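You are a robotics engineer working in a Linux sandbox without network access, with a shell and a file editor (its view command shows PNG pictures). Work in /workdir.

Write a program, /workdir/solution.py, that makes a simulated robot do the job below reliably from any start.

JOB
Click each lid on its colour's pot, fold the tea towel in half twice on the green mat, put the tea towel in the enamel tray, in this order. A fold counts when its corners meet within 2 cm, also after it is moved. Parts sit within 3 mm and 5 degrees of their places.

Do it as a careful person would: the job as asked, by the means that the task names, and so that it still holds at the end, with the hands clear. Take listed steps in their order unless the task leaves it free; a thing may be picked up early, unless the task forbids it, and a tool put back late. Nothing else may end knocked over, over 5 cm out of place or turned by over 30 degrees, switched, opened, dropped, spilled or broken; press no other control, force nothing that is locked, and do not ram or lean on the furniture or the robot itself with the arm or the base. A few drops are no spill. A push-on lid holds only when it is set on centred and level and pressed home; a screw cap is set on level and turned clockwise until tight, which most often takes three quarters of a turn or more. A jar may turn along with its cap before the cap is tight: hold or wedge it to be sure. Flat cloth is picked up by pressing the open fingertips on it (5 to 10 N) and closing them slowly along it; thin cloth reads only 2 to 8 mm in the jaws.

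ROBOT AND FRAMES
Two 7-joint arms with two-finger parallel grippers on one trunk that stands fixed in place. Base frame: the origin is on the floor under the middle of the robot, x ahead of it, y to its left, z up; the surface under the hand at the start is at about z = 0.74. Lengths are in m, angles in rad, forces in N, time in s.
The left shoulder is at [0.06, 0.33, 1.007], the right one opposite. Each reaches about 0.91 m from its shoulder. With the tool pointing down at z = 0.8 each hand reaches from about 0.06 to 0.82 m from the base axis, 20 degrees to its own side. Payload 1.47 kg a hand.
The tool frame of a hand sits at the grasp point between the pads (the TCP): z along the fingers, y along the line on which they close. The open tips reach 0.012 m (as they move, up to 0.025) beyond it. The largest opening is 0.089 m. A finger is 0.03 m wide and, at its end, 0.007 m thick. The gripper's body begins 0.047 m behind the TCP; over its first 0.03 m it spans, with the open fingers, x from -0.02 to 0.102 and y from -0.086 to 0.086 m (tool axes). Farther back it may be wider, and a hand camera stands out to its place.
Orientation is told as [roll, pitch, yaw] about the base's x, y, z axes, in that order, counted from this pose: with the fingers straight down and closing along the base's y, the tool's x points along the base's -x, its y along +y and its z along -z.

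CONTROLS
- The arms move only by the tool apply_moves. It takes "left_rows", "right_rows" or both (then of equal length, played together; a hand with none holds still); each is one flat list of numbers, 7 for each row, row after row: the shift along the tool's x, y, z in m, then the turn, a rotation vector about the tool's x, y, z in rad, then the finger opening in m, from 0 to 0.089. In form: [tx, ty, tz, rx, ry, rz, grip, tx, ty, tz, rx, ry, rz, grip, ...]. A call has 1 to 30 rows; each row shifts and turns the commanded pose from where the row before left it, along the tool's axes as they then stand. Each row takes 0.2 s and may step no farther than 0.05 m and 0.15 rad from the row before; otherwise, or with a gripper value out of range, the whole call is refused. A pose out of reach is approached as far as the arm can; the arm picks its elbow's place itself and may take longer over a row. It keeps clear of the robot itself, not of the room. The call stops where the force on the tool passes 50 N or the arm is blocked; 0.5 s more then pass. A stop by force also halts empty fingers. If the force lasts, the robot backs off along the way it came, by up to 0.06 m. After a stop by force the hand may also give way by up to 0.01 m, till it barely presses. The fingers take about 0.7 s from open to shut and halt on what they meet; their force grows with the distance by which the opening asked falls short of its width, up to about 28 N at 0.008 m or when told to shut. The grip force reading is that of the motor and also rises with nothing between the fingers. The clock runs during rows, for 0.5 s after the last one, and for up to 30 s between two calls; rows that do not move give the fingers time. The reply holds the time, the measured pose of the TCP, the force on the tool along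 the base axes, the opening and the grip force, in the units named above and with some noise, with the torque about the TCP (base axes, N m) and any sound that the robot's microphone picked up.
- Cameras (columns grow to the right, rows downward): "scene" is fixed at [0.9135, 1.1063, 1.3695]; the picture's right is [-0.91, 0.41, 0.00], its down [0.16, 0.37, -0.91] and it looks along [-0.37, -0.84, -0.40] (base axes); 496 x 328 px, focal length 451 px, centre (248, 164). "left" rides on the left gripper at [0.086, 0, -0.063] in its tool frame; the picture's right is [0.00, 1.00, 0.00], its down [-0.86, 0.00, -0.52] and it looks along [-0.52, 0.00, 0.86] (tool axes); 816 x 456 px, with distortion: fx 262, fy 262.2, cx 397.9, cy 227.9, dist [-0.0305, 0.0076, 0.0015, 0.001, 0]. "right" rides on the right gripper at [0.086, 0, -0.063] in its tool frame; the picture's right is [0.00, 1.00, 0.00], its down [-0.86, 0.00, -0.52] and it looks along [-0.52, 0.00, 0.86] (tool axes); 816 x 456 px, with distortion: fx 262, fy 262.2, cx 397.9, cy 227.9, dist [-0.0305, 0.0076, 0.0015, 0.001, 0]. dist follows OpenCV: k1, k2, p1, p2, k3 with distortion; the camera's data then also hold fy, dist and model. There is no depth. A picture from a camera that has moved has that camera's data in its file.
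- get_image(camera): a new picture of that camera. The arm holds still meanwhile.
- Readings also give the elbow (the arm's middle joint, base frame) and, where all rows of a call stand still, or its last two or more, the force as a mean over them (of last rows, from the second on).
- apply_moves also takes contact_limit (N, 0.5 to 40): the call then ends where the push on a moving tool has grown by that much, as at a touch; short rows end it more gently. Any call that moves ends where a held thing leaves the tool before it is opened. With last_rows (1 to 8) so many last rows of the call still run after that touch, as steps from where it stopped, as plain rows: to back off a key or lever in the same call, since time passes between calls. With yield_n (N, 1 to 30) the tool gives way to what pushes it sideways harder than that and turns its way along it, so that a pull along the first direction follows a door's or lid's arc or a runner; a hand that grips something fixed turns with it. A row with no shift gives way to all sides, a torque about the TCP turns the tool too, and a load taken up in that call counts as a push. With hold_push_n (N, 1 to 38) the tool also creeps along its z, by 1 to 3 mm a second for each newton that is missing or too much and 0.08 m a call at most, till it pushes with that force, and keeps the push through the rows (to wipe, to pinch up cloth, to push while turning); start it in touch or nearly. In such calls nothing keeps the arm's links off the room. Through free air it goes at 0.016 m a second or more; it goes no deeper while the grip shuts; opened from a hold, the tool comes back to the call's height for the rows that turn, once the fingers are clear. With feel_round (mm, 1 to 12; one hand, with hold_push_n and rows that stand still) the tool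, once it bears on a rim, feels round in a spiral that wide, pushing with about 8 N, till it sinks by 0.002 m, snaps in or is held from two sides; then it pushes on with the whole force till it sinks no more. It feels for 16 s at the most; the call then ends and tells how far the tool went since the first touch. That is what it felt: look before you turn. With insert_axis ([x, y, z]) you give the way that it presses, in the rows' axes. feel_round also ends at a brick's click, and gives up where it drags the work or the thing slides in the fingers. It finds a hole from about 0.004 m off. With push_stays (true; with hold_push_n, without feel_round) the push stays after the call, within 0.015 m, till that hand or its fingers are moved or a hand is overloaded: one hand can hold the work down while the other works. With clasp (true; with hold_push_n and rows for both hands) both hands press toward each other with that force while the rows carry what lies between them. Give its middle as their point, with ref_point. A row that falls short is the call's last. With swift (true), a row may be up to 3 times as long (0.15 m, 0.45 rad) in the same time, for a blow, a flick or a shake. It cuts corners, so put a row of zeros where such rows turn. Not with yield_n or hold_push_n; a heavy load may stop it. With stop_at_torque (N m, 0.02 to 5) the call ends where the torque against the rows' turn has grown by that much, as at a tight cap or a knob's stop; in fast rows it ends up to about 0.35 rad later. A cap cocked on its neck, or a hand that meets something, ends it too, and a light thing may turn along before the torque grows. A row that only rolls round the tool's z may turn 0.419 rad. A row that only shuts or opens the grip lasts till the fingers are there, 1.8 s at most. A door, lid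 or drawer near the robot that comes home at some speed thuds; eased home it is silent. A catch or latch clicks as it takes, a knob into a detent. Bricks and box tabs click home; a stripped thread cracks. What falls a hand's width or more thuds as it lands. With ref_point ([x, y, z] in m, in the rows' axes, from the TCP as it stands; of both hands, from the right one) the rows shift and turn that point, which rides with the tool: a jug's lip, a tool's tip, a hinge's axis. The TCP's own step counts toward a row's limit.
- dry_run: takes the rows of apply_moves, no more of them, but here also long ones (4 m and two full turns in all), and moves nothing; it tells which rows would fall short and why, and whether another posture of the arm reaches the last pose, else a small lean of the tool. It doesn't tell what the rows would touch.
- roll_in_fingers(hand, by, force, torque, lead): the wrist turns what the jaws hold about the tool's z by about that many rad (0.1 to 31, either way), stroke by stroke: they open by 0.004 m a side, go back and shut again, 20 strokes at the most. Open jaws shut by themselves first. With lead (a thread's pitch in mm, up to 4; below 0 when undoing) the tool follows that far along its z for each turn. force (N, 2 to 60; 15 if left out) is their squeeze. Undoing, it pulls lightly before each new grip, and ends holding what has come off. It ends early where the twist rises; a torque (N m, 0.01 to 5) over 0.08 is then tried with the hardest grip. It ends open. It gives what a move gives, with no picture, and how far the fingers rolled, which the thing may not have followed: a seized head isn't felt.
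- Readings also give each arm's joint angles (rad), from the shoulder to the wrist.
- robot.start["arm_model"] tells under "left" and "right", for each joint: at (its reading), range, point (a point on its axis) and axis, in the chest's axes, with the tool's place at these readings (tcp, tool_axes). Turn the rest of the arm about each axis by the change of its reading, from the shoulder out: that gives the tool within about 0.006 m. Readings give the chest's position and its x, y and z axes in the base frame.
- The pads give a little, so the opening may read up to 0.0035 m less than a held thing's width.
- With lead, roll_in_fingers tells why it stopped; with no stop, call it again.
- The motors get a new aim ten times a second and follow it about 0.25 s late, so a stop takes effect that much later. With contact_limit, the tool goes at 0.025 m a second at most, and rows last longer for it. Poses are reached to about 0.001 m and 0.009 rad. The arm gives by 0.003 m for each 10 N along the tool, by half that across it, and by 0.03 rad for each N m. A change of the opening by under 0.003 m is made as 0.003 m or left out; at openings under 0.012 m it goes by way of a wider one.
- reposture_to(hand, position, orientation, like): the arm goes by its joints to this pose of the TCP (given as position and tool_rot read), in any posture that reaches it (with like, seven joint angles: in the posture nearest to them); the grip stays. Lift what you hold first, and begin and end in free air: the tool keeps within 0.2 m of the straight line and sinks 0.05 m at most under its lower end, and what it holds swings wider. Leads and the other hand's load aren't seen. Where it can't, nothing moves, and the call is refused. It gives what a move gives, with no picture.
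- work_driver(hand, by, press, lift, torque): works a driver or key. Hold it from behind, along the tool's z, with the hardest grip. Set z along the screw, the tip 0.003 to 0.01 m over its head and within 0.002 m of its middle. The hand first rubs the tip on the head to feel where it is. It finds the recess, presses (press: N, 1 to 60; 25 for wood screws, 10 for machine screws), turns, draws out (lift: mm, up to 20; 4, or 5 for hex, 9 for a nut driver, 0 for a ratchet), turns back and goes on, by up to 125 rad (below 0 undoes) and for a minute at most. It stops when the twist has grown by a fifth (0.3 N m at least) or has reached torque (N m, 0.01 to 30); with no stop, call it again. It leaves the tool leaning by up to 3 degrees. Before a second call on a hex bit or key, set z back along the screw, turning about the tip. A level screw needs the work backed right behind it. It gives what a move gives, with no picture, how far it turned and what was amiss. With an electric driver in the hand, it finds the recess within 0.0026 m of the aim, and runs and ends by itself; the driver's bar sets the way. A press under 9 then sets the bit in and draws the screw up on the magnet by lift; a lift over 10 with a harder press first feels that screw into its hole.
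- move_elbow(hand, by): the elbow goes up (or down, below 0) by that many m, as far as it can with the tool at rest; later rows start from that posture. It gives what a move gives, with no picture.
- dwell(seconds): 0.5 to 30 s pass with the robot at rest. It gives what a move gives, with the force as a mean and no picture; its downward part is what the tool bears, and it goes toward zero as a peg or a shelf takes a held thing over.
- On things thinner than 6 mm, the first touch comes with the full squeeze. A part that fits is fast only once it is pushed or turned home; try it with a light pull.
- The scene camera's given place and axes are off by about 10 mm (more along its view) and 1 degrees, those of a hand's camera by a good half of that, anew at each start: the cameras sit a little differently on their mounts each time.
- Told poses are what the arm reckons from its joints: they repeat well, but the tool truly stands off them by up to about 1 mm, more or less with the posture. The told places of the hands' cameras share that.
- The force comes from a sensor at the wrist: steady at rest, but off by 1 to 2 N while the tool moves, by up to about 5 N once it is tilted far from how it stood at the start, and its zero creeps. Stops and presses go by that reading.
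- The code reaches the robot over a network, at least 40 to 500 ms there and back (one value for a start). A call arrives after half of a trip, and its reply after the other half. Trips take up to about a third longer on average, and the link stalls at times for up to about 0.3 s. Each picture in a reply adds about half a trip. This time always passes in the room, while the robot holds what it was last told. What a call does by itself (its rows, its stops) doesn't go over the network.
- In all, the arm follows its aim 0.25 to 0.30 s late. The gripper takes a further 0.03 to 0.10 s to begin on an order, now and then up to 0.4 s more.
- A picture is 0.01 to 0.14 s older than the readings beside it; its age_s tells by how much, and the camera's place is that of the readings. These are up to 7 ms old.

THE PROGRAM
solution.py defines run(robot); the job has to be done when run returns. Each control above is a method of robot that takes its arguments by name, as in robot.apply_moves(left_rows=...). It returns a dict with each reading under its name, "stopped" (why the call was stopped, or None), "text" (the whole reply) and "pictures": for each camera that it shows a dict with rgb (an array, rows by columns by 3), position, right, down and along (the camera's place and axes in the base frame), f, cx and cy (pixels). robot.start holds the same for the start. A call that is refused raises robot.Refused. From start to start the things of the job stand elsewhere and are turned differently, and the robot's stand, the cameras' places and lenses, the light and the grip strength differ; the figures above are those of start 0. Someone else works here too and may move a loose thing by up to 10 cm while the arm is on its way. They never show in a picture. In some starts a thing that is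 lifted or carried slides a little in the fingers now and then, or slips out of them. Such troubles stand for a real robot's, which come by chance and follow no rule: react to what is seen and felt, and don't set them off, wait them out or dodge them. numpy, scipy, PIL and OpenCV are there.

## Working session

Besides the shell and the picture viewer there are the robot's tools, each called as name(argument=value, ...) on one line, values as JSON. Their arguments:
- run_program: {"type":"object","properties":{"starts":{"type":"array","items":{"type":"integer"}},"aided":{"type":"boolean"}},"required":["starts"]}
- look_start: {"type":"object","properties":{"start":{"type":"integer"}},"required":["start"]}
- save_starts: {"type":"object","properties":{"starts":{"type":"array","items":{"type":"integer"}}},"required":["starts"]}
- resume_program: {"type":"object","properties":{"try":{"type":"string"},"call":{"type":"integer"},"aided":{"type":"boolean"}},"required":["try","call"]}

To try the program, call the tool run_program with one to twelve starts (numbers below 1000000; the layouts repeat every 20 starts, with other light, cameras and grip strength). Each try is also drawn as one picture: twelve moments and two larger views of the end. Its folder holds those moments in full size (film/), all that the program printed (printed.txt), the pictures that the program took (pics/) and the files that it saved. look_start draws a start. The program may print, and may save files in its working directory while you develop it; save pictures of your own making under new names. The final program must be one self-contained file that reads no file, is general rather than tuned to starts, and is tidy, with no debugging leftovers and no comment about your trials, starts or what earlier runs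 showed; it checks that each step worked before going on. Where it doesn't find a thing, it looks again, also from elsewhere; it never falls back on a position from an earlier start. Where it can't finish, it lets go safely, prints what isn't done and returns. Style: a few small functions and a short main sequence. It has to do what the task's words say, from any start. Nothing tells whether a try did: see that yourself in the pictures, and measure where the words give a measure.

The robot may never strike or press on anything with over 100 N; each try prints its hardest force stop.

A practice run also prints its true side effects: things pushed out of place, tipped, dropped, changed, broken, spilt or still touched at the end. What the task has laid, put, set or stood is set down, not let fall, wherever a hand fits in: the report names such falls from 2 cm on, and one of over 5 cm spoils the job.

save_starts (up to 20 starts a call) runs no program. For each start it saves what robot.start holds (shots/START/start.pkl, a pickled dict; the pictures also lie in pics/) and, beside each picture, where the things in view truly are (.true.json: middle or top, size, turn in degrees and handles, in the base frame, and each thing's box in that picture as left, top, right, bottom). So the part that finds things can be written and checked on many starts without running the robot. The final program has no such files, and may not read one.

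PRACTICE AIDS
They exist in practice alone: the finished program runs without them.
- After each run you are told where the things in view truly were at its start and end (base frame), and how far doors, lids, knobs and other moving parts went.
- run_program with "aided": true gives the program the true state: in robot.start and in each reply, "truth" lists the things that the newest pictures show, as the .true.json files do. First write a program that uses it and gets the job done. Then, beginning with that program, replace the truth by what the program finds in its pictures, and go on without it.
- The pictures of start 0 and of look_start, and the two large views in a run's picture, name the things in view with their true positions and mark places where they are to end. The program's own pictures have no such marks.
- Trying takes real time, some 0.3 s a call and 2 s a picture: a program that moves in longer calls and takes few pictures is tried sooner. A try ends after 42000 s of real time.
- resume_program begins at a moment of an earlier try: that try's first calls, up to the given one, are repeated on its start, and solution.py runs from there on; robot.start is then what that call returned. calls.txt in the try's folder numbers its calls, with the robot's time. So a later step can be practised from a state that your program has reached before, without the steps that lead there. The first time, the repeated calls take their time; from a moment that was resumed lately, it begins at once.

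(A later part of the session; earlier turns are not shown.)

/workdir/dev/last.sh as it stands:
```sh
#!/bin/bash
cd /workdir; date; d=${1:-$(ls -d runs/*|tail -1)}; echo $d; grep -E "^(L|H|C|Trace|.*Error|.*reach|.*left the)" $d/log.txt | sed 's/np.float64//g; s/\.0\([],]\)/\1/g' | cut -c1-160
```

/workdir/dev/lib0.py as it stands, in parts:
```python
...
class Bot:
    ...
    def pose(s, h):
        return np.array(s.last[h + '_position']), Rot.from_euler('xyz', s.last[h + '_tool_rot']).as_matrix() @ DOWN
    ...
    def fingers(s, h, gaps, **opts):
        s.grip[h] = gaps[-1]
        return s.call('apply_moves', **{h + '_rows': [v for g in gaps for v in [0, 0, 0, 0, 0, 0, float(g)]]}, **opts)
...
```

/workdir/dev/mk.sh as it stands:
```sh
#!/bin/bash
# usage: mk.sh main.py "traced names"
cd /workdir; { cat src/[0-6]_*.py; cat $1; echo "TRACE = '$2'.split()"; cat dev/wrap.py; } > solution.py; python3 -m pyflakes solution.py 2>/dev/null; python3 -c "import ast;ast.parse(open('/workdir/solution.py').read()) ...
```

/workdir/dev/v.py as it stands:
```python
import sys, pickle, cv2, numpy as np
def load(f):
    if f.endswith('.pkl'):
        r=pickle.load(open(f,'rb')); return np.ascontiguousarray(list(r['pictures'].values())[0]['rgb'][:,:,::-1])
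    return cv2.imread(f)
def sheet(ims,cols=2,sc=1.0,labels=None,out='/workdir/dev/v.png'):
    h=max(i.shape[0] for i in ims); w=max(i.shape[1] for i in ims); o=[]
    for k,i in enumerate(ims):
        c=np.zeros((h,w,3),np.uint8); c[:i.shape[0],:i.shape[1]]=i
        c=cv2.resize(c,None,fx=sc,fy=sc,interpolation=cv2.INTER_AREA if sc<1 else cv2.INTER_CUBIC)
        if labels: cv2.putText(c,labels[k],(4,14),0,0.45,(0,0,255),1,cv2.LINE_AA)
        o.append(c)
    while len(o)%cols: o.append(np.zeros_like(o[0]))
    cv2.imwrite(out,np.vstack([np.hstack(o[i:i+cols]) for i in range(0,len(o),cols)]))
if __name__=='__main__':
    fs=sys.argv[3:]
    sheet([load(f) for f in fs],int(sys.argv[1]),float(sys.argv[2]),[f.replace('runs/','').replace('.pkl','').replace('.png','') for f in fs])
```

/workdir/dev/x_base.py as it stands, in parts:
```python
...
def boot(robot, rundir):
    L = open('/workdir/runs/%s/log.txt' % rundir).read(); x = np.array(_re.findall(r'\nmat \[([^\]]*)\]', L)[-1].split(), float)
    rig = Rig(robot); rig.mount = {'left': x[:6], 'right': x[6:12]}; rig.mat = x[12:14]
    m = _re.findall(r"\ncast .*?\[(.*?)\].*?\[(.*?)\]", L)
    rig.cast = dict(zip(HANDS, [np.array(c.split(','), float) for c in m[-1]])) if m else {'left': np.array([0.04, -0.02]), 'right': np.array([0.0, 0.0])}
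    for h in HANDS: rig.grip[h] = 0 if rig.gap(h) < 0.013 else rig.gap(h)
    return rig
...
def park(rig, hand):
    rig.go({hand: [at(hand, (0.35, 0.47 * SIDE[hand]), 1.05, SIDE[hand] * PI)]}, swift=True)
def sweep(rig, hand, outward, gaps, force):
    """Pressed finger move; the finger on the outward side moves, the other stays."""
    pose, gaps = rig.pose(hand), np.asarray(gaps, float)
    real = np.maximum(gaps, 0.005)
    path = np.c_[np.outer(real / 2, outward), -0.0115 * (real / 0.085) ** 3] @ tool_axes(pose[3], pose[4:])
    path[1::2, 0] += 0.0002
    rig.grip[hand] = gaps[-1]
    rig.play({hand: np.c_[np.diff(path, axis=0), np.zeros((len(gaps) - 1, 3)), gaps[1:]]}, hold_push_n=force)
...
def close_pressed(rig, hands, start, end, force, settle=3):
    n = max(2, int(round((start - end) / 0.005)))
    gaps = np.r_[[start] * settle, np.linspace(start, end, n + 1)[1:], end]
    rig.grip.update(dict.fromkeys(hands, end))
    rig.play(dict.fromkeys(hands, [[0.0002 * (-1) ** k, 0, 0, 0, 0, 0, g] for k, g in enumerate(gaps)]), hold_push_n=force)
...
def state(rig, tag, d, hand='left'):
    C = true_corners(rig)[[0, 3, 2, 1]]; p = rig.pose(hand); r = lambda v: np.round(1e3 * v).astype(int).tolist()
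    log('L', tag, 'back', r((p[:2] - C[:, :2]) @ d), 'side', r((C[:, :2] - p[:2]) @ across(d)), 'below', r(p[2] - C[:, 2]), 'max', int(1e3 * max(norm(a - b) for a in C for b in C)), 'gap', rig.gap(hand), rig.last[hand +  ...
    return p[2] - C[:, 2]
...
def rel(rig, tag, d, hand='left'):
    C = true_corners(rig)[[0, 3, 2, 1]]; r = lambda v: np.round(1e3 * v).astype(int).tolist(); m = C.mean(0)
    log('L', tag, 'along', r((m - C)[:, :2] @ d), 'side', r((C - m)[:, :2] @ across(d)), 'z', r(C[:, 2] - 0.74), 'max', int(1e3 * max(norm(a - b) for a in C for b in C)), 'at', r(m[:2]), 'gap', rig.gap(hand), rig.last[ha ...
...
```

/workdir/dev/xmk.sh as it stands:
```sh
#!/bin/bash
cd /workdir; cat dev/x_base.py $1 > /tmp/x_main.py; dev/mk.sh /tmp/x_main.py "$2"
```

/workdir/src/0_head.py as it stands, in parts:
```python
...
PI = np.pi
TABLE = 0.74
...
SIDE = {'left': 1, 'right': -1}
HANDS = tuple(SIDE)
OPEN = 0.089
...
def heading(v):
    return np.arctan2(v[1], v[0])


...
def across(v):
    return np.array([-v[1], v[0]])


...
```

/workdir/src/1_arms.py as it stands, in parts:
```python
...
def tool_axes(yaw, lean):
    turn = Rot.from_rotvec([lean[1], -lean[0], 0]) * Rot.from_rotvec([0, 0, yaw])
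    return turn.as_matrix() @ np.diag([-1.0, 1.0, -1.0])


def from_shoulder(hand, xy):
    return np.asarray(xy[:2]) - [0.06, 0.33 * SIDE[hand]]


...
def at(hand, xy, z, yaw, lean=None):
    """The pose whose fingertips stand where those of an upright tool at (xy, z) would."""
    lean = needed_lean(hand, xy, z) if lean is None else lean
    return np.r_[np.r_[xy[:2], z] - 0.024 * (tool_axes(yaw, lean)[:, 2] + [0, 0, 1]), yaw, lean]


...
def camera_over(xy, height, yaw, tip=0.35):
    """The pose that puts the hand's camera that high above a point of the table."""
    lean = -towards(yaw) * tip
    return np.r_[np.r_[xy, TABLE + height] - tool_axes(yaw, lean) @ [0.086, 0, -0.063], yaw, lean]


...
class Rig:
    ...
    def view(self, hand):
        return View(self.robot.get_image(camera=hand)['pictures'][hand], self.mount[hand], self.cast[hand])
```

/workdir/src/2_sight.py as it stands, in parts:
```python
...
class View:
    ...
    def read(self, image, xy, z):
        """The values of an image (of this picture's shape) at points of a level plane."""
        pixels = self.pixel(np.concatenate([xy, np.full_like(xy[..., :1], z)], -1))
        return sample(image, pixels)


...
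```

View /workdir/dev/v.png

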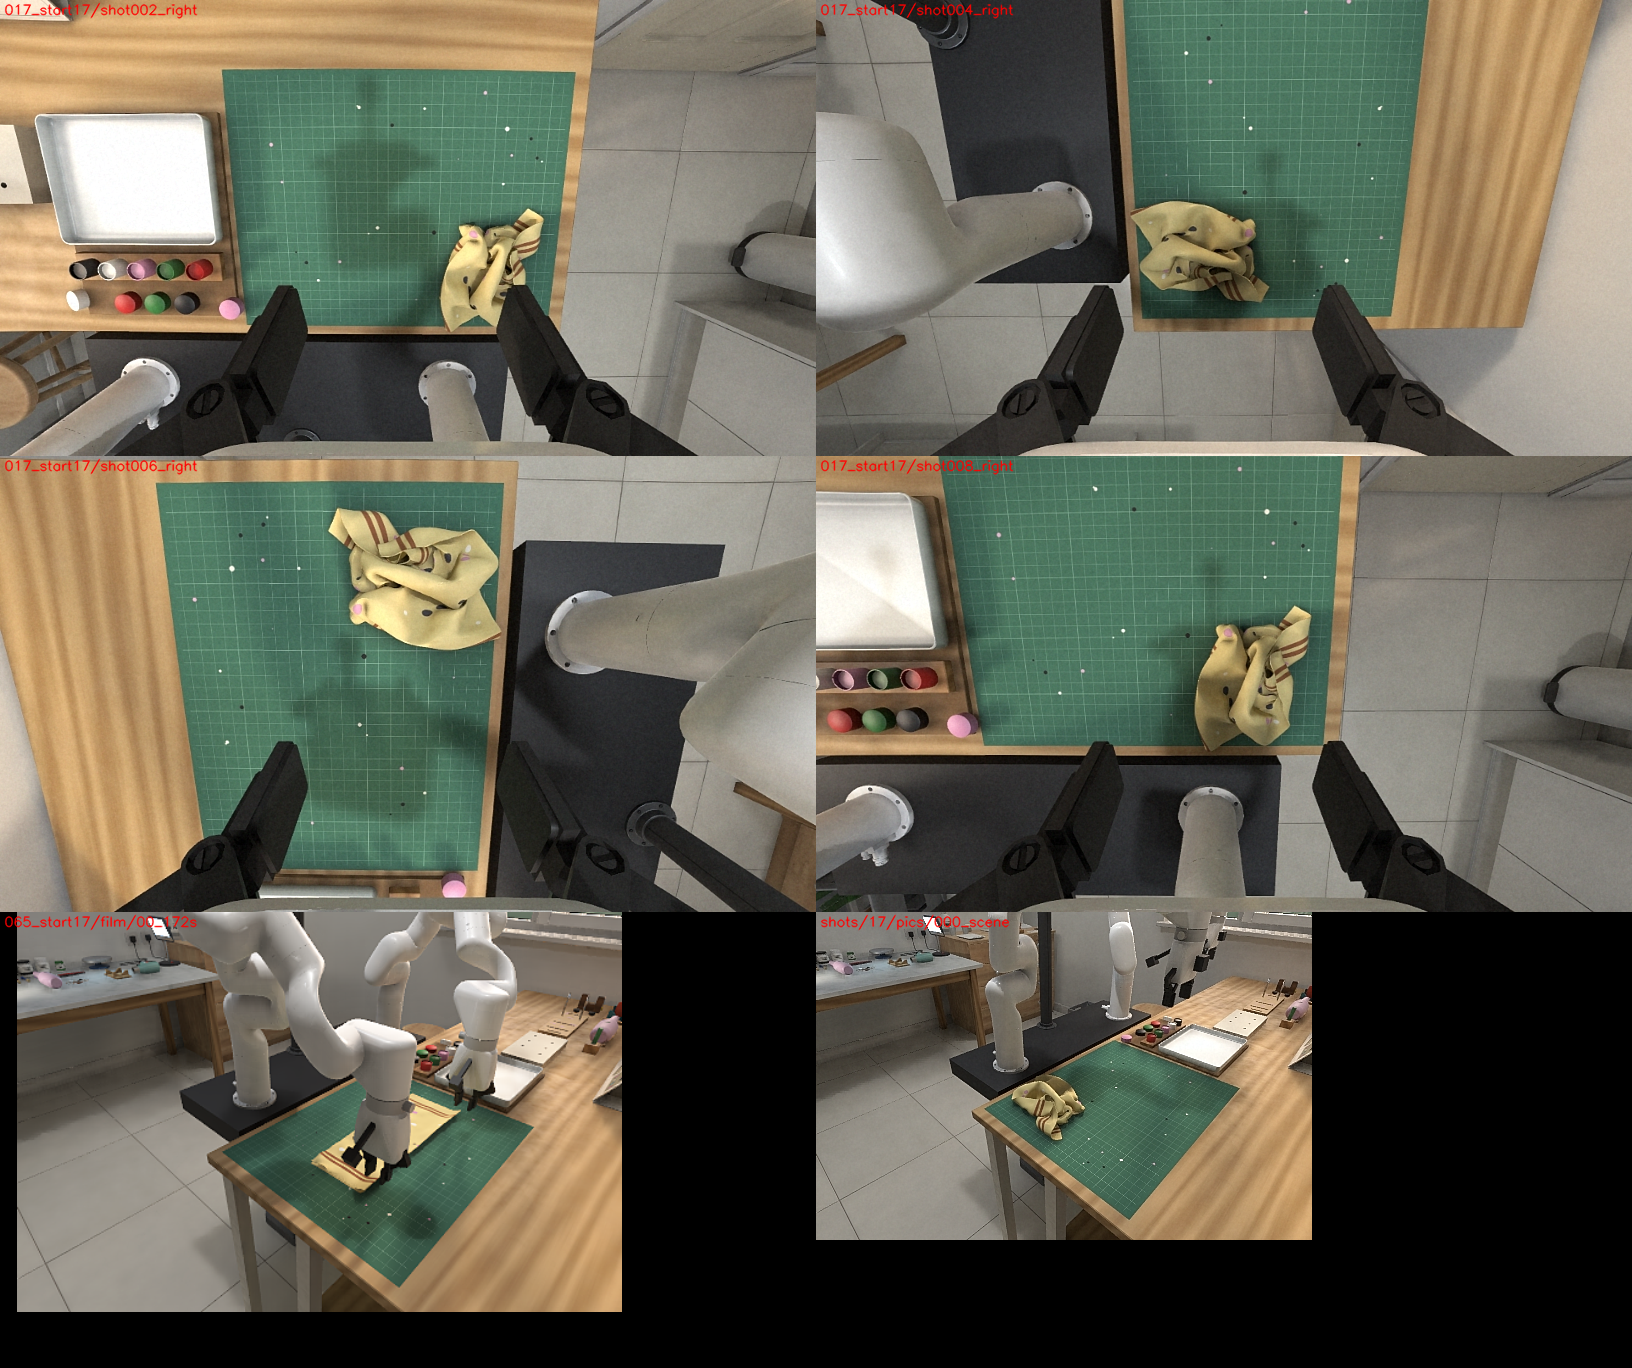

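```bash
cd /workdir; cat dev/x1.py; tail -5 runs/065_start17/calls.txt; sed -n 90,96p runs/065_start17/calls.txt | cut -c1-200; cat dev/fake.py
```

```text
def run(robot):
    rig = boot(robot, '017_start17'); Y, Z = np.array([0, 1.0]), np.zeros(2); up = np.array([0, 0, 1.0, 0, 0, 0])
    park(rig, 'right'); K = np.array([0.463, -0.107]); O = 0.076
    rig.go({'left': [at('left', K, 0.84, PI, Z)]}, swift=True, grip=O); rel(rig, 'start', Y); rig.view('left')
    rig.go({'left': [at('left', K, 0.771, PI, Z)]}, step=0.03)
    close_pressed(rig, ['left'], O, 0.022, 8); rel(rig, 'pinched', Y); rig.view('left')
    rig.go({'left': [rig.pose('left') + 0.003 * up]}); rig.fingers(['left'], [0.014, 0]); rel(rig, 'shut', Y); rig.view('left')
    carry_p(rig, K)
111 256.1 s apply_moves
112 256.6 s get_image
113 258.1 s apply_moves
114 259.5 s apply_moves
115 260.0 s get_image
90 215.4 s apply_moves
91 216.7 s apply_moves
92 218.4 s apply_moves
93 220.0 s apply_moves
94 222.4 s apply_moves
95 225.3 s apply_moves
96 225.7 s get_image
"""A kinematic stand-in for the robot, to catch slips in the code before a real run."""
import sys, pickle, glob, numpy as np, os
from scipy.spatial.transform import Rotation as Rot
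class Refused(Exception): pass
class Fake:
    Refused = Refused
    def __init__(s, shot):
        s.start = pickle.load(open('/workdir/shots/17/start.pkl', 'rb')); s.shot = pickle.load(open(shot, 'rb')); s.start['truth'] = s.shot['truth']
        s.state = dict(s.start); s.t = 0
    def get_image(s, camera):
        return dict(s.shot, pictures={camera: list(s.shot['pictures'].values())[0]})
    def dry_run(s, **kw): return dict(text='every row is in reach')
    def dwell(s, seconds): return s.apply_moves()
    def apply_moves(s, **kw):
        F = np.diag([-1.0, 1, -1]); st = dict(s.state)
        n = {len(kw[k]) for k in kw if k.endswith('_rows') and k != 'last_rows'}; assert len(n) <= 1
        for h in ('left', 'right'):
            rows = np.reshape(kw.get(h + '_rows', []), (-1, 7)); assert len(rows) <= 30
            p = np.array(st[h + '_position']); R = Rot.from_euler('xyz', st[h + '_tool_rot']).as_matrix() @ F; q = list(st[h + '_joint angles'])
            for r in rows:
                k = 3 if kw.get('swift') else 1
                assert np.linalg.norm(r[:3]) <= 0.05 * k and np.linalg.norm(r[3:6]) <= 0.15 * k and 0 <= r[6] <= 0.089, r
                side = 1 if h == 'left' else -1; a = np.arctan2(p[1] - 0.33 * side, p[0] - 0.06)
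                p = p + R @ r[:3]; R = R @ Rot.from_rotvec(r[3:6]).as_matrix(); q[6] += side * (-r[5] - np.arctan2(p[1] - 0.33 * side, p[0] - 0.06) + a)
                st[h + '_finger_gap'] = max(r[6], float(os.environ.get("GAP", 0.004)))
            if abs(q[6]) > 3.05: print('WRIST', h, q[6])
            s.t += 0.2 * len(rows)
            st[h + '_position'] = p.round(4).tolist(); st[h + '_tool_rot'] = Rot.from_matrix(R @ F).as_euler('xyz').tolist(); st[h + '_joint angles'] = q; st[h + '_mean force'] = [0, 0, 0]
        st.update(stopped=None, text='', time_s=s.t); s.state = st
        return st
os.makedirs('/tmp/fake', exist_ok=True); os.chdir('/tmp/fake')
import runpy
runpy.run_path('/workdir/solution.py')['run'](Fake(sys.argv[1] if len(sys.argv) > 1 else '/workdir/runs/053_start17/shot001_right.pkl'))
print('fake run ended')
```

```bash
cd /workdir; cat > dev/x1.py <<'E'
def run(robot):
    rig = boot(robot, '017_start17'); Y, Z = np.array([0, 1.0]), np.zeros(2); up = np.array([0, 0, 1.0, 0, 0, 0])
    park(rig, 'right'); K = np.array([0.4625, -0.022]); O = 0.064; F = 0.013
    def go(*way, step): rig.go({'left': [at('left', (x, y), TABLE + h, PI, Z) for x, y, h in way]}, step=step)
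    rig.go({'left': [at('left', K, 0.84, PI, Z)]}, swift=True, grip=O); rel(rig, 'start', Y); rig.view('left')
    rig.go({'left': [at('left', K, 0.773, PI, Z)]}, step=0.03)
    close_pressed(rig, ['left'], O, 0.022, 8); rel(rig, 'pinched', Y); rig.view('left')
    rig.go({'left': [rig.pose('left') + 0.003 * up]}); rig.fingers(['left'], [0.014, 0]); rel(rig, 'shut', Y); rig.view('left')
    go((K[0], K[1] + 0.01, 0.06), (K[0] + 0.01, K[1] + 0.06, 0.1), step=0.025); rel(rig, 'lift', Y); state(rig, 'lift', Y); rig.view('left')
    go((0.5, 0.17, 0.1), (0.5, 0.305, F + 0.07), step=0.03); rel(rig, 'in', Y); state(rig, 'in', Y); rig.view('left')
    go((0.5, 0.305, F + 0.058), (0.5, 0.28, F + 0.036), (0.5, 0.3, F + 0.034), step=0.012); rel(rig, 'down', Y); state(rig, 'down', Y); rig.view('left')
    gaps = [0] * 3 + [0.016, 0.022, 0.03]
    for end in (0.04, 0.048, 0.056, 0.064, None):
        sweep(rig, 'left', -Y, gaps, 3.5); rel(rig, 'widened %.3f' % gaps[-1], Y)
        if end: gaps = [gaps[-1], (gaps[-1] + end) / 2, end, end]
    rig.view('left')
    rig.go({'left': [rig.pose('left') + 0.04 * up]}); rel(rig, 'OFF', Y)
    rig.go({'left': [camera_over((0.47, 0.22), 0.25, PI)]}, grip=OPEN, swift=True); rig.view('left')
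E
dev/xmk.sh dev/x1.py "" && GAP=0.012 python3 dev/fake.py
```

```text
fake run ended
```

resume_program(try="065_start17", call=93, aided=true)

```text
start 17: the program ran to its end; ended at 261 s after 24 calls; force stops 0; side effects: none; picture: runs/066_start17/film.png
truly, at the start (base frame, m): pot lid middle [0.257, 0.208, 0.757], turned -90.0 degrees; pot lid middle [0.261, 0.44, 0.754], turned -105.0 degrees; pot lid middle [0.247, 0.117, 0.757], turned 129.0 degrees; pot lid middle [0.257, 0.27, 0.757], turned -90.0 degrees; pot lid middle [0.257, 0.332, 0.757], turned -90.0 degrees; tea towel middle [0.331, -0.399, 0.759], its own corners [[0.323, -0.362, 0.741], [0.451, -0.472, 0.743], [0.372, -0.424, 0.793], [0.21, -0.346, 0.741]], 25% lying open; green mat top [0.45, -0.22, 0.74], turned 90.0 degrees; enamel tray top [0.5, 0.27, 0.753], turned -90.0 degrees; drying rack middle [0.53, 0.615, 0.754], turned -90.0 degrees; enamel tray middle [0.5, 0.27, 0.761], turned -90.0 degrees
truly, at the end (base frame, m): pot lid middle [0.257, 0.208, 0.757], turned -90.0 degrees; pot lid middle [0.261, 0.44, 0.754], turned -105.0 degrees; pot lid middle [0.247, 0.117, 0.757], turned 129.0 degrees; pot lid middle [0.257, 0.27, 0.757], turned -90.0 degrees; pot lid middle [0.257, 0.332, 0.757], turned -90.0 degrees; tea towel middle [0.493, 0.256, 0.762], its own corners [[0.397, 0.182, 0.754], [0.42, 0.171, 0.757], [0.417, 0.174, 0.757], [0.399, 0.165, 0.754]], 24% lying open; green mat top [0.45, -0.22, 0.74], turned 90.0 degrees; enamel tray top [0.5, 0.27, 0.753], turned -90.0 degrees; finger paint board middle [0.425, 0.27, 0.744], turned -90.0 degrees; finger paint set middle [0.335, 0.27, 0.769], turned -90.0 degrees; enamel tray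 middle [0.5, 0.27, 0.761], turned -90.0 degrees; drying rack middle [0.53, 0.615, 0.754], turned -90.0 degrees
```

```bash
cd /workdir; dev/last.sh; d=$(ls -d runs/*|tail -1); python3 dev/v.py 3 0.7 $d/shot00*.pkl
```

```text
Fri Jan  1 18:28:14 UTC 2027
runs/066_start17
L start along [-8, 9, -3, 3] side [9, 3, -8, -6] z [2, 1, 4, 4] max 18 at [386, -165] gap 0.064 0.1
L pinched along [-8, 10, -3, 1] side [10, 5, -8, -7] z [2, 1, 4, 5] max 19 at [386, -148] gap 0.0211 4.4
L shut along [-8, 9, -2, -1] side [10, 6, -8, -8] z [1, 1, 4, 5] max 19 at [378, -134] gap 0.0076 25.3
L lift along [-10, 8, -1, 2] side [10, 7, -8, -9] z [1, 1, 4, 5] max 22 at [382, -34] gap 0.006 21.2
L lift back [63, 81, 72, 74] side [99, 96, 81, 80] below [93, 93, 90, 89] max 22 gap 0.006 21.2
L in along [-9, 8, -1, 3] side [11, 10, -8, -11] z [14, 14, 17, 18] max 25 at [408, 219] gap 0.006 21.1
L in back [77, 94, 85, 89] side [104, 103, 85, 82] below [70, 70, 67, 66] max 25 gap 0.006 21.1
L down along [-8, 8, -1, 2] side [11, 9, -9, -12] z [14, 14, 17, 18] max 25 at [410, 193] gap 0.006 21.0
L down back [97, 113, 104, 107] side [102, 100, 82, 79] below [36, 36, 33, 32] max 25 gap 0.006 21.0
L widened 0.030 along [-9, 8, -1, 2] side [10, 9, -9, -12] z [14, 14, 17, 17] max 24 at [408, 189] gap 0.03 0.5
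L widened 0.040 along [-9, 8, -1, 2] side [11, 9, -8, -12] z [14, 14, 17, 17] max 25 at [408, 189] gap 0.04 0.3
L widened 0.048 along [-10, 8, -1, 2] side [11, 10, -8, -11] z [14, 14, 17, 17] max 25 at [408, 188] gap 0.0484 0.6
L widened 0.056 along [-9, 8, -1, 2] side [11, 10, -8, -11] z [14, 14, 17, 17] max 24 at [408, 181] gap 0.0564 0.5
L widened 0.064 along [-10, 7, -1, 2] side [11, 9, -9, -12] z [14, 14, 17, 17] max 26 at [408, 174] gap 0.064 0.8
L OFF along [-9, 8, -1, 2] side [11, 9, -9, -12] z [14, 14, 17, 17] max 25 at [408, 173] gap 0.0636 0.1
```

View /workdir/dev/v.png

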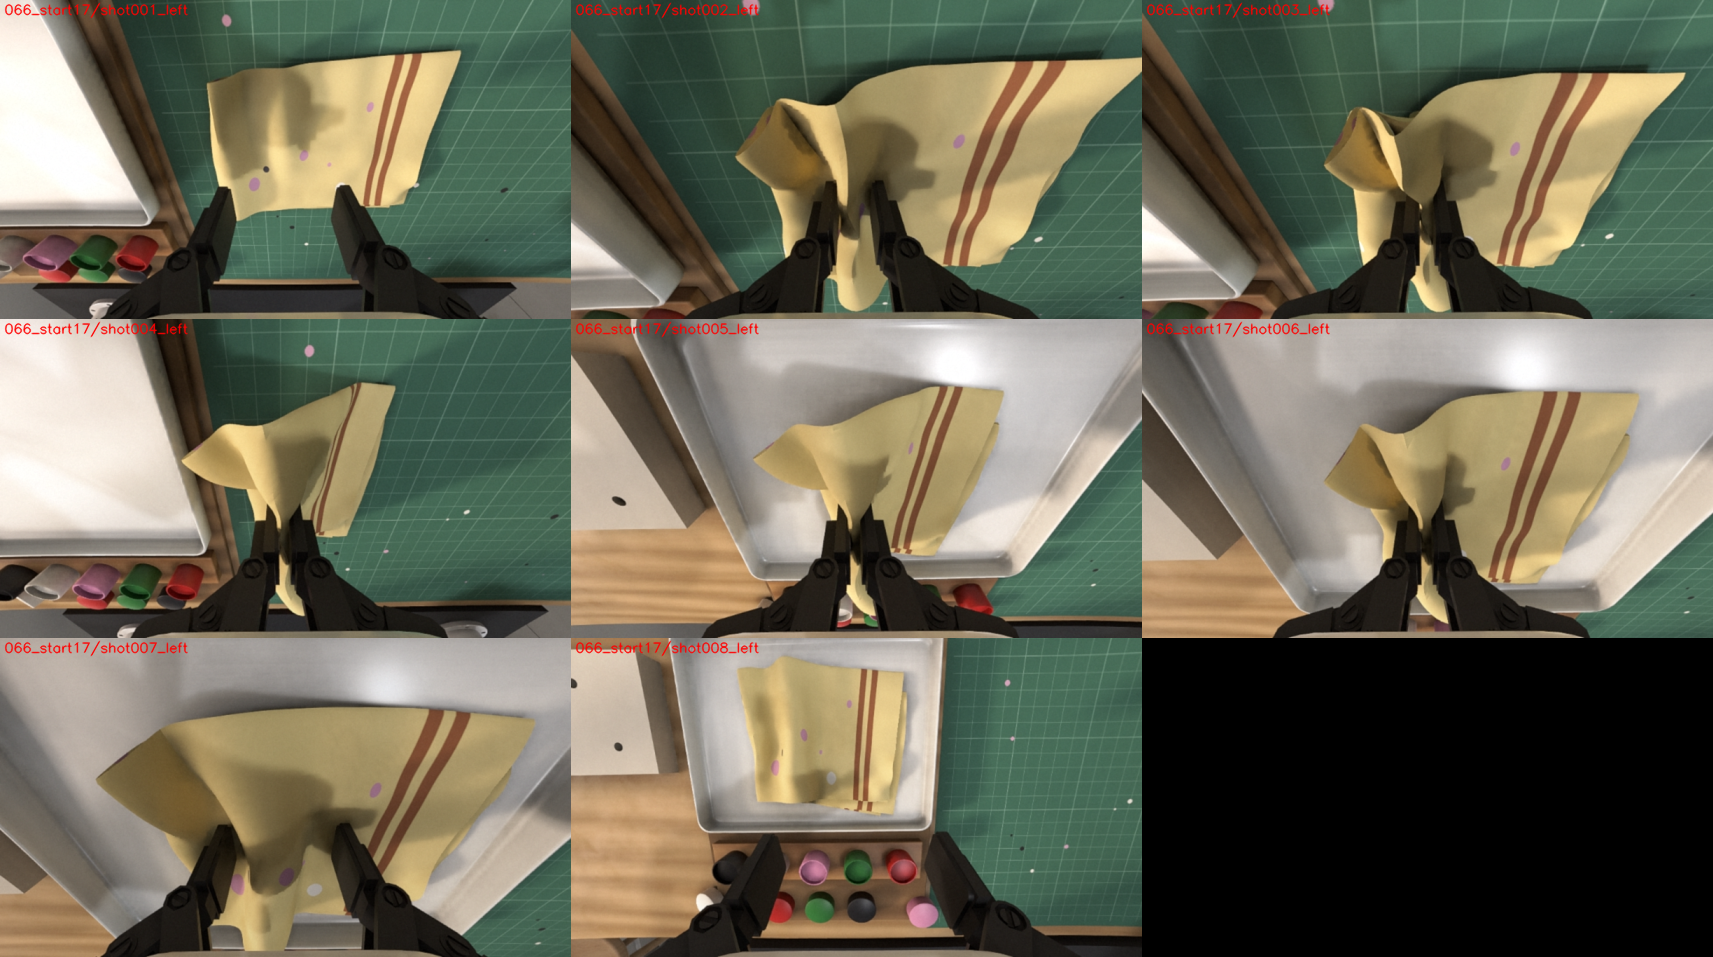

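```bash
cd /workdir; for r in 044 064; do echo "=== $r"; awk '/^def run\(robot\)/{c++} c==1{print} /^TRACE/{exit}' runs/${r}_start17/solution.py; done; sed -n 1,30p runs/064_start17/log.txt | cut -c1-260
```

```text
=== 044
def run(robot):
    rig = boot(robot, '017_start17')
    W, way = np.array([0.4508, -0.2125]), 1.5747
    L, S, O = (0.25, 0.25), 0.128, 0.076
    both(rig, pair(W, way - 0.4, 0.3, 0.92, L), pair(W, way, S, 0.82, L), swift=True, grip=O)
    both(rig, pair(W, way, S, 0.767, L), step=0.03)
    close_pressed(rig, HANDS, O, 0.02, 8); corners(rig, 'pinched')
    rig.go({h: [rig.pose(h) + [0, 0, 0.004, 0, 0, 0]] for h in HANDS})
    rig.fingers(HANDS, [0.014, 0.006]); corners(rig, 'shut'); rig.view('left')
    both(rig, pair(W, way, S, 0.83, L)); corners(rig, 'lifted'); rig.view('left')
    lay = way - 0.45; d = towards(lay); E = np.array([0.5, rig.mat[1] + 0.17]); M = (0.35, 0.35)
    both(rig, pair(W, way - 0.15, S, 0.9, M), pair(W, lay, S, 1.0, M), pair(E - 0.23 * d, lay, S, 1.0, M)); wait(rig, 'left', 3); lengths(rig, 'hang', d); rig.view('left')
    L = (0.25, 0.25)
    both(rig, *[pair(E - b * d, lay, S, TABLE + h, l) for b, h, l in ((0.22, 0.232, M), (0.19, 0.222, M), (0.172, 0.195, M))], step=0.012); lengths(rig, 'touch', d); rig.view('left')
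    both(rig, *[pair(E - b * d, lay, S, TABLE + h, l) for b, h, l in ((0.035, 0.06, L), (0.01, 0.04, L))], step=0.025); lengths(rig, 'land', d); rig.view('left')
    both(rig, pair(E, lay, S, TABLE + 0.037, L), step=0.01); lengths(rig, 'land2', d)
    rig.fingers(HANDS, [0.028]); lengths(rig, 'opened', d)
    both(rig, pair(E + 0.01 * d, lay, S, 0.8, L), step=0.015); lengths(rig, 'released', d); rig.view('left')
    both(rig, pair(E, lay, 0.35, 0.92, L), swift=True)
    rig.go({'left': [at('left', (0.35, 0.3), 1.0, PI / 2)], 'right': [camera_over(E - 0.1 * d, 0.3, -PI)]}, swift=True, grip=OPEN); rig.view('right')
TRACE = ''.split()
=== 064
def run(robot):
    rig = boot(robot, '017_start17')
    W, way = np.array([0.4548, -0.2125]), 1.605; d = towards(way)
    L, S, O = (0.25, 0.25), 0.128, 0.076
    both(rig, pair(W, way - 0.4, 0.3, 0.92, L), pair(W, way, S, 0.82, L), swift=True, grip=O); state(rig, 'strip', d)
    both(rig, pair(W, way, S, 0.767, L), step=0.03)
    close_pressed(rig, HANDS, O, 0.02, 8); state(rig, 'pinched', d)
    both(rig, pair(W, way, S, 0.771, L)); rig.fingers(HANDS, [0.014, 0.006]); state(rig, 'shut', d)
    origin, d = np.array([0.46, -0.17]), np.array([0, 1.0])
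    P = lambda s, h: pair(origin + s * d, PI / 2, S, TABLE + h, L)
    both(rig, pair(W, way, S, 0.83, L), P(-0.045, 0.2))
    for n, how in enumerate(('direct', 'flat')):
        r = land3(rig, P, origin, d, '%d %s' % (n, how), how)
        if not r: return
        if n < 1: both(rig, P(0.03, 0.22), step=0.045)
    s, k = r
    both(rig, P(s + 0.018, 0.07 + k), P(s + 0.028, 0.04), step=0.02); state(rig, 'down', d)
    rig.fingers(HANDS, [0.028]); both(rig, P(s + 0.028, 0.085), step=0.015); state(rig, 'released', d)
    both(rig, pair(origin + s * d, PI / 2, 0.35, 0.9, L), swift=True); rig.view('left'); rig.view('right')
TRACE = ''.split()
  #1 t=179.4 real 3 l [0.3985, -0.2143, 0.824] [0.0, -0.24, 0.03] F[0.1, -0.2, -0.1] gap 0.0760 0.0 r [0.5107, -0.2113, 0.8228] [0.0, -0.25, -3.11] F[0.6, 0.0, 0.1] gap 0.0760 0.0   D[6, 8, 436, 438, 442, 432] Z[3, 1, 1, 1]
L strip back [-236, -232, 206, 200] side [16, 12, 24, 29] below [81, 83, 83, 83] max 442 gap 0.076 0.0
  #2 t=181.6 real 3 l [0.3995, -0.2156, 0.7699] [0.0, -0.26, 0.04] F[0.2, 0.0, 0.1] gap 0.0760 0.0 r [0.5083, -0.2094, 0.7712] [0.0, -0.25, -3.1] F[0.4, -0.2, 0.0] gap 0.0760 0.1   D[6, 8, 436, 438, 442, 432] Z[3, 1, 1, 1]
  #3 t=186.0 real 16 l [0.4027, -0.2177, 0.7693] [-0.01, -0.26, 0.04] F[0.9, 0.2, 9.3] gap 0.0187 1.1 r [0.5085, -0.2087, 0.7695] [0.0, -0.24, -3.1] F[-0.4, 0.5, 8.3] gap 0.0184 1.3 {'hold_push_n': 8}  D[5, 8, 377, 380, 383, 374] Z[3, 1, 1, 1]
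L pinched back [-208, -205, 176, 169] side [25, 21, 24, 30] below [26, 28, 28, 28] max 383 gap 0.0187 1.1
  #4 t=187.2 real 6 l [0.3999, -0.2127, 0.7696] [0.0, -0.25, 0.04] F[1.3, -1.0, 4.2] gap 0.0187 0.8 r [0.5087, -0.2116, 0.7701] [-0.0, -0.26, -3.11] F[0.0, 0.1, 2.0] gap 0.0180 0.7   D[6, 8, 372, 376, 379, 369] Z[3, 1, 1, 1]
  #5 t=189.4 real 13 l [0.3997, -0.2128, 0.7696] [-0.0, -0.25, 0.03] F[1.3, -0.7, 3.9] gap 0.0127 20.9 r [0.5087, -0.2116, 0.77] [-0.0, -0.26, -3.11] F[0.1, 0.0, 2.0] gap 0.0060 6.7   D[5, 9, 369, 373, 376, 366] Z[3, 1, 1, 1]
L shut back [-203, -200, 172, 165] side [10, 6, 26, 31] below [27, 29, 29, 29] max 376 gap 0.0127 20.9
  #6 t=191.5 real 14 l [0.404, -0.2159, 0.9409] [0.01, -0.25, 0.0] F[1.8, -0.2, 0.0] gap 0.0120 17.8 r [0.5142, -0.214, 0.9431] [0.0, -0.25, -3.14] F[-1.4, 0.2, 0.1] gap 0.0056 5.8   D[5, 14, 67, 72, 76, 64] Z[3, 6, 1, 1]
  #7 t=192.8 real 8 l [0.4051, -0.2199, 0.9867] [-0.0, -0.25, -0.0] F[2.3, -0.2, -0.6] gap 0.0120 18.5 r [0.5156, -0.2197, 0.9878] [0.0, -0.25, -3.14] F[-1.7, -0.3, -0.2] gap 0.0056 6.5   D[12, 19, 56, 37, 45, 51] Z[18, 53, 39, 15]
L 0 direct hang back [-24, -14, 15, 20] side [18, 12, 9, 22] below [229, 232, 208, 194] max 56 gap 0.012 18.5
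  #8 t=194.7 real 11 l [0.4052, -0.1697, 0.9473] [-0.0, -0.25, 0.0] F[0.5, -0.2, 0.1] gap 0.0120 18.7 r [0.5149, -0.1709, 0.9458] [0.0, -0.25, 3.14] F[0.3, 0.1, -0.5] gap 0.0056 5.4   D[12, 18, 20, 17, 27, 18] Z[1, 18, 9, 1]
L 0 direct trail back [27, 34, 48, 38] side [29, 19, 13, 26] below [206, 206, 198, 189] max 27 gap 0.012 18.7
  #9 t=196.7 real 10 l [0.4049, -0.1841, 0.9296] [0.0, -0.26, -0.0] F[1.1, 0.0, 0.2] gap 0.0120 18.3 r [0.5149, -0.1831, 0.9301] [-0.0, -0.25, 3.14] F[-0.5, 0.0, 0.1] gap 0.0056 5.6   D[15, 13, 37, 19, 32, 30] Z[1, 3, 1, 1]
L 0 direct touch back [19, 25, 44, 55] side [30, 16, 10, 18] below [189, 189, 189, 187] max 37 gap 0.012 18.3
  #10 t=199.0 real 13 l [0.4048, -0.0792, 0.8593] [0.0, -0.24, -0.0] F[0.5, -0.2, 0.1] gap 0.0120 18.3 r [0.5146, -0.0804, 0.8591] [0.0, -0.25, -3.14] F[0.2, -0.2, 0.0] gap 0.0056 5.7   D[16, 10, 15, 18, 24, 13] Z[1, 1, 1, 1]
L 0 direct MID back [127, 127, 145, 139] side [30, 14, 13, 21] below [118, 118, 118, 118] max 24 gap 0.012 18.3
  #11 shot001_left [[0.375, -0.206, 0.741], [0.384, -0.218, 0.741], [0.392, -0.224, 0.741], [0.391, -0.206, 0.741]] open 0.17 d [16, 10, 15, 18, 24, 13]
  #12 t=201.4 real 11 l [0.4048, -0.1394, 0.9625] [-0.0, -0.25, 0.0] F[1.0, -0.1, -0.8] gap 0.0120 18.4 r [0.5145, -0.1405, 0.9635] [-0.0, -0.25, -3.14] F[-0.4, -0.5, 0.1] gap 0.0056 5.8   D[11, 17, 27, 16, 17, 28] Z[1, 28, 14, 1]
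  #13 t=202.8 real 8 l [0.4048, -0.2204, 0.9888] [0.0, -0.26, -0.0] F[1.2, 0.0, 0.0] gap 0.0120 18.1 r [0.5144, -0.2193, 0.9891] [0.0, -0.25, 3.14] F[-0.2, 0.0, 0.7] gap 0.0056 5.6   D[6, 16, 33, 24, 25, 35] Z[25, 58, 46, 23]
L 1 flat hang back [44, 44, 45, 43] side [26, 20, 12, 23] below [224, 226, 203, 191] max 35 gap 0.012 18.1
  #14 t=206.2 real 20 l [0.4046, -0.0206, 0.8544] [0.0, -0.24, 0.0] F[1.6, -0.2, -0.2] gap 0.0120 18.7 r [0.5149, -0.0204, 0.853] [0.0, -0.25, -3.14] F[-1.0, -0.3, 0.3] gap 0.0056 5.6   D[16, 14, 8, 15, 17, 21] Z[1, 3, 4, 1]
L 1 flat flat back [137, 152, 140, 131] side [29, 21, 12, 23] below [113, 113, 110, 111] max 21 gap 0.012 18.7
  #15 shot002_left [[0.376, -0.158, 0.741], [0.382, -0.152, 0.743], [0.393, -0.161, 0.744], [0.384, -0.173, 0.741]] open 0.19 d [16, 14, 8, 15, 17, 21]
  #16 t=209.3 real 14 l [0.404, -0.1577, 0.9514] [0.0, -0.25, -0.0] F[1.7, -0.2, -0.1] gap 0.0120 18.6 r [0.5145, -0.1571, 0.9514] [0.0, -0.26, 3.14] F[-1.3, -0.1, 0.3] gap 0.0056 5.8   D[18, 18, 21, 15, 17, 16] Z[1, 17, 4, 1]
L 1 flat up back [-1, 17, 6, 13] side [27, 21, 11, 22] below [210, 210, 207, 194] max 21 gap 0.012 18.6
  #17 t=212.5 real 19 l [0.4054, -0.0293, 0.8535] [-0.0, -0.25, -0.0] F[0.7, -0.4, 0.2] gap 0.0120 17.9 r [0.5155, -0.0299, 0.8542] [0.0, -0.25, -3.14] F[0.0, -0.2, -0.1] gap 0.0056 5.6   D[18, 8, 19, 17, 17, 10] Z[2, 3, 4, 1]
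L 1 flat MID back [128, 145, 132, 140] side [28, 22, 11, 13] below [112, 113, 110, 111] max 19 gap 0.012 17.9
  #18 shot003_left [[0.377, -0.157, 0.742], [0.392, -0.169, 0.743], [0.394, -0.161, 0.744], [0.383, -0.174, 0.741]] open 0.18 d [18, 8, 19, 17, 17, 10]
  #19 t=215.4 real 13 l [0.4046, -0.0014, 0.7836] [-0.0, -0.26, -0.0] F[1.8, 0.0, 0.1] gap 0.0120 18.5 r [0.5151, -0.0008, 0.7833] [0.0, -0.24, 3.14] F[-1.0, -0.1, 0.6] gap 0.0056 5.5   D[18, 6, 18, 16, 17, 10] Z[2, 3, 4, 1]
```

```bash
cd /workdir; cat dev/l0.py; cat > /tmp/r.py <<'E'
exec(open('/workdir/dev/l0.py').read())
import sys; sys.path.insert(0,'/workdir/dev'); import kin
def astride(centre, along, height, tilt, pitch=0):
    poses = {}
    for hand in HANDS:
        outward, lean = SIDE[hand] * across(along), 0.25 + SIDE[hand] * tilt
        yaw = heading(along) - PI + SIDE[hand] * PI / 2
        poses[hand] = at(hand, centre + 0.049 * outward, TABLE + height + 0.015 * np.sin(lean), yaw, -lean * outward + pitch*along)
    return poses
def margin(hand,p):
    axis=tool_axes(p[3],p[4:])[:,2]; wrist=np.r_[from_shoulder(hand,p),p[2]-1.007]-0.247*axis
    return 0.635-np.hypot(norm(np.cross(wrist, axis)) - 0.076, wrist @ axis)
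mats=[(0.45,-0.22),(0.5,-0.22),(0.5,-0.27),(0.5,-0.12),(0.55,-0.12),(0.6,-0.22),(0.6,-0.32),(0.65,-0.17),(0.75,-0.17)]
Y=np.array([0,1.0])
for m in mats:
    xs=max(m[0]-0.23,0.37)+0.08; ys=np.clip(-0.2,m[1]+0.02,m[1]+0.08)-0.0145
    best=None
    for xl in (xs,max(xs,min(m[0]+0.04,0.54))):
      for tilt in (0,0.08,0.16):
        yb=min(-0.21,m[1]+0.07)
        pts=[((xs,ys),0.027),((xs,ys),0.15),((xl,yb-0.02),0.25),((xl,yb+0.14),0.12),((xl,yb+0.17),0.04),((xl,yb+0.17),0.1)]
        print(m,'xl %.2f tilt %.2f'%(xl,tilt),[[int(1e3*margin(h,p)) for h,p in astride(np.array(c),Y,hh,tilt).items()] for c,hh in pts])
      if xs>=min(m[0]+0.04,0.54): break
p=astride(np.array([0.6,-0.04]),Y,0.04,0.16)
for h in HANDS:
    for dx in (0,0.02,0.04):
        q=p[h].copy(); q[0]+=dx; print(h,dx,int(1e3*margin(h,q)),kin.ik(h,q[:3],tool_axes(q[3],q[4:]))[1].round(4))
E
python3 /tmp/r.py
```

```text
import sys,glob,pickle,time,os; sys.path.insert(0,'/workdir/dev')
import numpy as np
for f in sorted(glob.glob('/workdir/src/[0-6]_*.py')): exec(compile(open(f).read(),f,'exec'))
np.set_printoptions(precision=2,suppress=True,linewidth=220,sign=' ')
class R0:
    def __init__(s,st): s.start=st
def load(d,n,ncal):
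    s=int(d.split('start')[1]); st=pickle.load(open(f'/workdir/shots/{s}/start.pkl','rb'))
    rig=Rig(R0(st)); V=[(h,st['pictures'][h]) for h in HANDS]; TT=[]
    for f in sorted(glob.glob(f'/workdir/runs/{d}/shot*.pkl'))[:n]:
        r=pickle.load(open(f,'rb')); h=f.split('_')[-1][:-4]
        if h=='scene': continue
        V.append((h,r['pictures'][h])); TT+=r['truth']
    cf=f'/tmp/cal_{d}_{ncal}.pkl'
    if os.path.exists(cf): rig.mount,rig.cast,rig.mat=pickle.load(open(cf,'rb'))
    else:
        calibrate(rig,[(h,View(p,np.zeros(6),0)) for h,p in V[:ncal+2]]); pickle.dump((rig.mount,rig.cast,rig.mat),open(cf,'wb'))
    V=[(h,View(p,rig.mount[h],rig.cast[h])) for h,p in V]
    mat=np.array([t for t in TT if t['name']=='green mat'][0]['top'])
    L={tuple(t['centre']):t['tilt'] for t in TT if t['name']=='pot lid'}
    L=dict(zip(('pink','black','green','red','white'),sorted(L.items(),key=lambda a:a[0][1])))
    P={c:mat[:2]+[-0.115,0.49+k*0.056] for c,k in zip(('pink','black','green','red','white'),(0,2,-1,-2,1))}
    return rig,V,mat,L,P
(0.45, -0.22) xl 0.45 tilt 0.00 [[100, 189], [88, 167], [45, 130], [216, 127], [249, 125], [244, 117]]
(0.45, -0.22) xl 0.45 tilt 0.08 [[109, 211], [98, 188], [56, 150], [229, 147], [261, 144], [257, 137]]
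(0.45, -0.22) xl 0.45 tilt 0.16 [[117, 232], [107, 210], [66, 171], [240, 167], [271, 163], [268, 156]]
(0.45, -0.22) xl 0.49 tilt 0.00 [[100, 189], [88, 167], [28, 95], [193, 92], [224, 89], [219, 83]]
(0.45, -0.22) xl 0.49 tilt 0.08 [[109, 211], [98, 188], [40, 116], [206, 112], [237, 109], [233, 102]]
(0.45, -0.22) xl 0.49 tilt 0.16 [[117, 232], [107, 210], [51, 137], [219, 132], [248, 129], [246, 122]]
(0.5, -0.22) xl 0.45 tilt 0.00 [[100, 189], [88, 167], [45, 130], [216, 127], [249, 125], [244, 117]]
(0.5, -0.22) xl 0.45 tilt 0.08 [[109, 211], [98, 188], [56, 150], [229, 147], [261, 144], [257, 137]]
(0.5, -0.22) xl 0.45 tilt 0.16 [[117, 232], [107, 210], [66, 171], [240, 167], [271, 163], [268, 156]]
(0.5, -0.22) xl 0.54 tilt 0.00 [[100, 189], [88, 167], [4, 51], [161, 47], [190, 45], [186, 39]]
(0.5, -0.22) xl 0.54 tilt 0.08 [[109, 211], [98, 188], [17, 72], [176, 68], [204, 65], [201, 59]]
(0.5, -0.22) xl 0.54 tilt 0.16 [[117, 232], [107, 210], [29, 93], [189, 88], [216, 85], [214, 79]]
(0.5, -0.27) xl 0.45 tilt 0.00 [[100, 189], [88, 167], [45, 130], [216, 127], [249, 125], [244, 117]]
(0.5, -0.27) xl 0.45 tilt 0.08 [[109, 211], [98, 188], [56, 150], [229, 147], [261, 144], [257, 137]]
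(0.5, -0.27) xl 0.45 tilt 0.16 [[117, 232], [107, 210], [66, 171], [240, 167], [271, 163], [268, 156]]
(0.5, -0.27) xl 0.54 tilt 0.00 [[100, 189], [88, 167], [4, 51], [161, 47], [190, 45], [186, 39]]
(0.5, -0.27) xl 0.54 tilt 0.08 [[109, 211], [98, 188], [17, 72], [176, 68], [204, 65], [201, 59]]
(0.5, -0.27) xl 0.54 tilt 0.16 [[117, 232], [107, 210], [29, 93], [189, 88], [216, 85], [214, 79]]
(0.5, -0.12) xl 0.45 tilt 0.00 [[188, 158], [173, 138], [45, 130], [216, 127], [249, 125], [244, 117]]
(0.5, -0.12) xl 0.45 tilt 0.08 [[198, 179], [185, 158], [56, 150], [229, 147], [261, 144], [257, 137]]
(0.5, -0.12) xl 0.45 tilt 0.16 [[207, 199], [196, 178], [66, 171], [240, 167], [271, 163], [268, 156]]
(0.5, -0.12) xl 0.54 tilt 0.00 [[188, 158], [173, 138], [4, 51], [161, 47], [190, 45], [186, 39]]
(0.5, -0.12) xl 0.54 tilt 0.08 [[198, 179], [185, 158], [17, 72], [176, 68], [204, 65], [201, 59]]
(0.5, -0.12) xl 0.54 tilt 0.16 [[207, 199], [196, 178], [29, 93], [189, 88], [216, 85], [214, 79]]
(0.55, -0.12) xl 0.45 tilt 0.00 [[188, 158], [173, 138], [45, 130], [216, 127], [249, 125], [244, 117]]
(0.55, -0.12) xl 0.45 tilt 0.08 [[198, 179], [185, 158], [56, 150], [229, 147], [261, 144], [257, 137]]
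(0.55, -0.12) xl 0.45 tilt 0.16 [[207, 199], [196, 178], [66, 171], [240, 167], [271, 163], [268, 156]]
(0.55, -0.12) xl 0.54 tilt 0.00 [[188, 158], [173, 138], [4, 51], [161, 47], [190, 45], [186, 39]]
(0.55, -0.12) xl 0.54 tilt 0.08 [[198, 179], [185, 158], [17, 72], [176, 68], [204, 65], [201, 59]]
(0.55, -0.12) xl 0.54 tilt 0.16 [[207, 199], [196, 178], [29, 93], [189, 88], [216, 85], [214, 79]]
(0.6, -0.22) xl 0.45 tilt 0.00 [[100, 189], [88, 167], [45, 130], [216, 127], [249, 125], [244, 117]]
(0.6, -0.22) xl 0.45 tilt 0.08 [[109, 211], [98, 188], [56, 150], [229, 147], [261, 144], [257, 137]]
(0.6, -0.22) xl 0.45 tilt 0.16 [[117, 232], [107, 210], [66, 171], [240, 167], [271, 163], [268, 156]]
(0.6, -0.22) xl 0.54 tilt 0.00 [[100, 189], [88, 167], [4, 51], [161, 47], [190, 45], [186, 39]]
(0.6, -0.22) xl 0.54 tilt 0.08 [[109, 211], [98, 188], [17, 72], [176, 68], [204, 65], [201, 59]]
(0.6, -0.22) xl 0.54 tilt 0.16 [[117, 232], [107, 210], [29, 93], [189, 88], [216, 85], [214, 79]]
(0.6, -0.32) xl 0.45 tilt 0.00 [[65, 196], [53, 174], [11, 135], [183, 144], [217, 143], [212, 136]]
(0.6, -0.32) xl 0.45 tilt 0.08 [[73, 218], [62, 195], [22, 156], [195, 164], [227, 163], [223, 156]]
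(0.6, -0.32) xl 0.45 tilt 0.16 [[80, 240], [71, 218], [31, 177], [206, 185], [237, 183], [234, 176]]
(0.6, -0.32) xl 0.54 tilt 0.00 [[65, 196], [53, 174], [-27, 55], [132, 62], [161, 61], [157, 55]]
(0.6, -0.32) xl 0.54 tilt 0.08 [[73, 218], [62, 195], [-15, 77], [145, 83], [174, 82], [171, 75]]
(0.6, -0.32) xl 0.54 tilt 0.16 [[80, 240], [71, 218], [-3, 98], [158, 104], [186, 102], [184, 96]]
(0.65, -0.17) xl 0.50 tilt 0.00 [[119, 128], [106, 108], [24, 86], [187, 83], [218, 81], [213, 74]]
(0.65, -0.17) xl 0.50 tilt 0.08 [[129, 149], [118, 130], [36, 107], [201, 103], [230, 100], [227, 94]]
(0.65, -0.17) xl 0.50 tilt 0.16 [[139, 171], [130, 151], [47, 128], [213, 124], [242, 120], [240, 113]]
(0.65, -0.17) xl 0.54 tilt 0.00 [[119, 128], [106, 108], [4, 51], [161, 47], [190, 45], [186, 39]]
(0.65, -0.17) xl 0.54 tilt 0.08 [[129, 149], [118, 130], [17, 72], [176, 68], [204, 65], [201, 59]]
(0.65, -0.17) xl 0.54 tilt 0.16 [[139, 171], [130, 151], [29, 93], [189, 88], [216, 85], [214, 79]]
(0.75, -0.17) xl 0.60 tilt 0.00 [[58, 31], [47, 15], [-27, -3], [120, -6], [146, -9], [143, -14]]
(0.75, -0.17) xl 0.60 tilt 0.08 [[71, 53], [61, 37], [-13, 18], [135, 14], [161, 11], [158, 5]]
(0.75, -0.17) xl 0.60 tilt 0.16 [[82, 75], [75, 58], [0, 40], [150, 35], [174, 31], [173, 26]]
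left 0 174 0.0
left 0.02 160 0.0
left 0.04 145 0.0
right 0 31 0.0
right 0.02 13 0.0
right 0.04 -4 0.0
```

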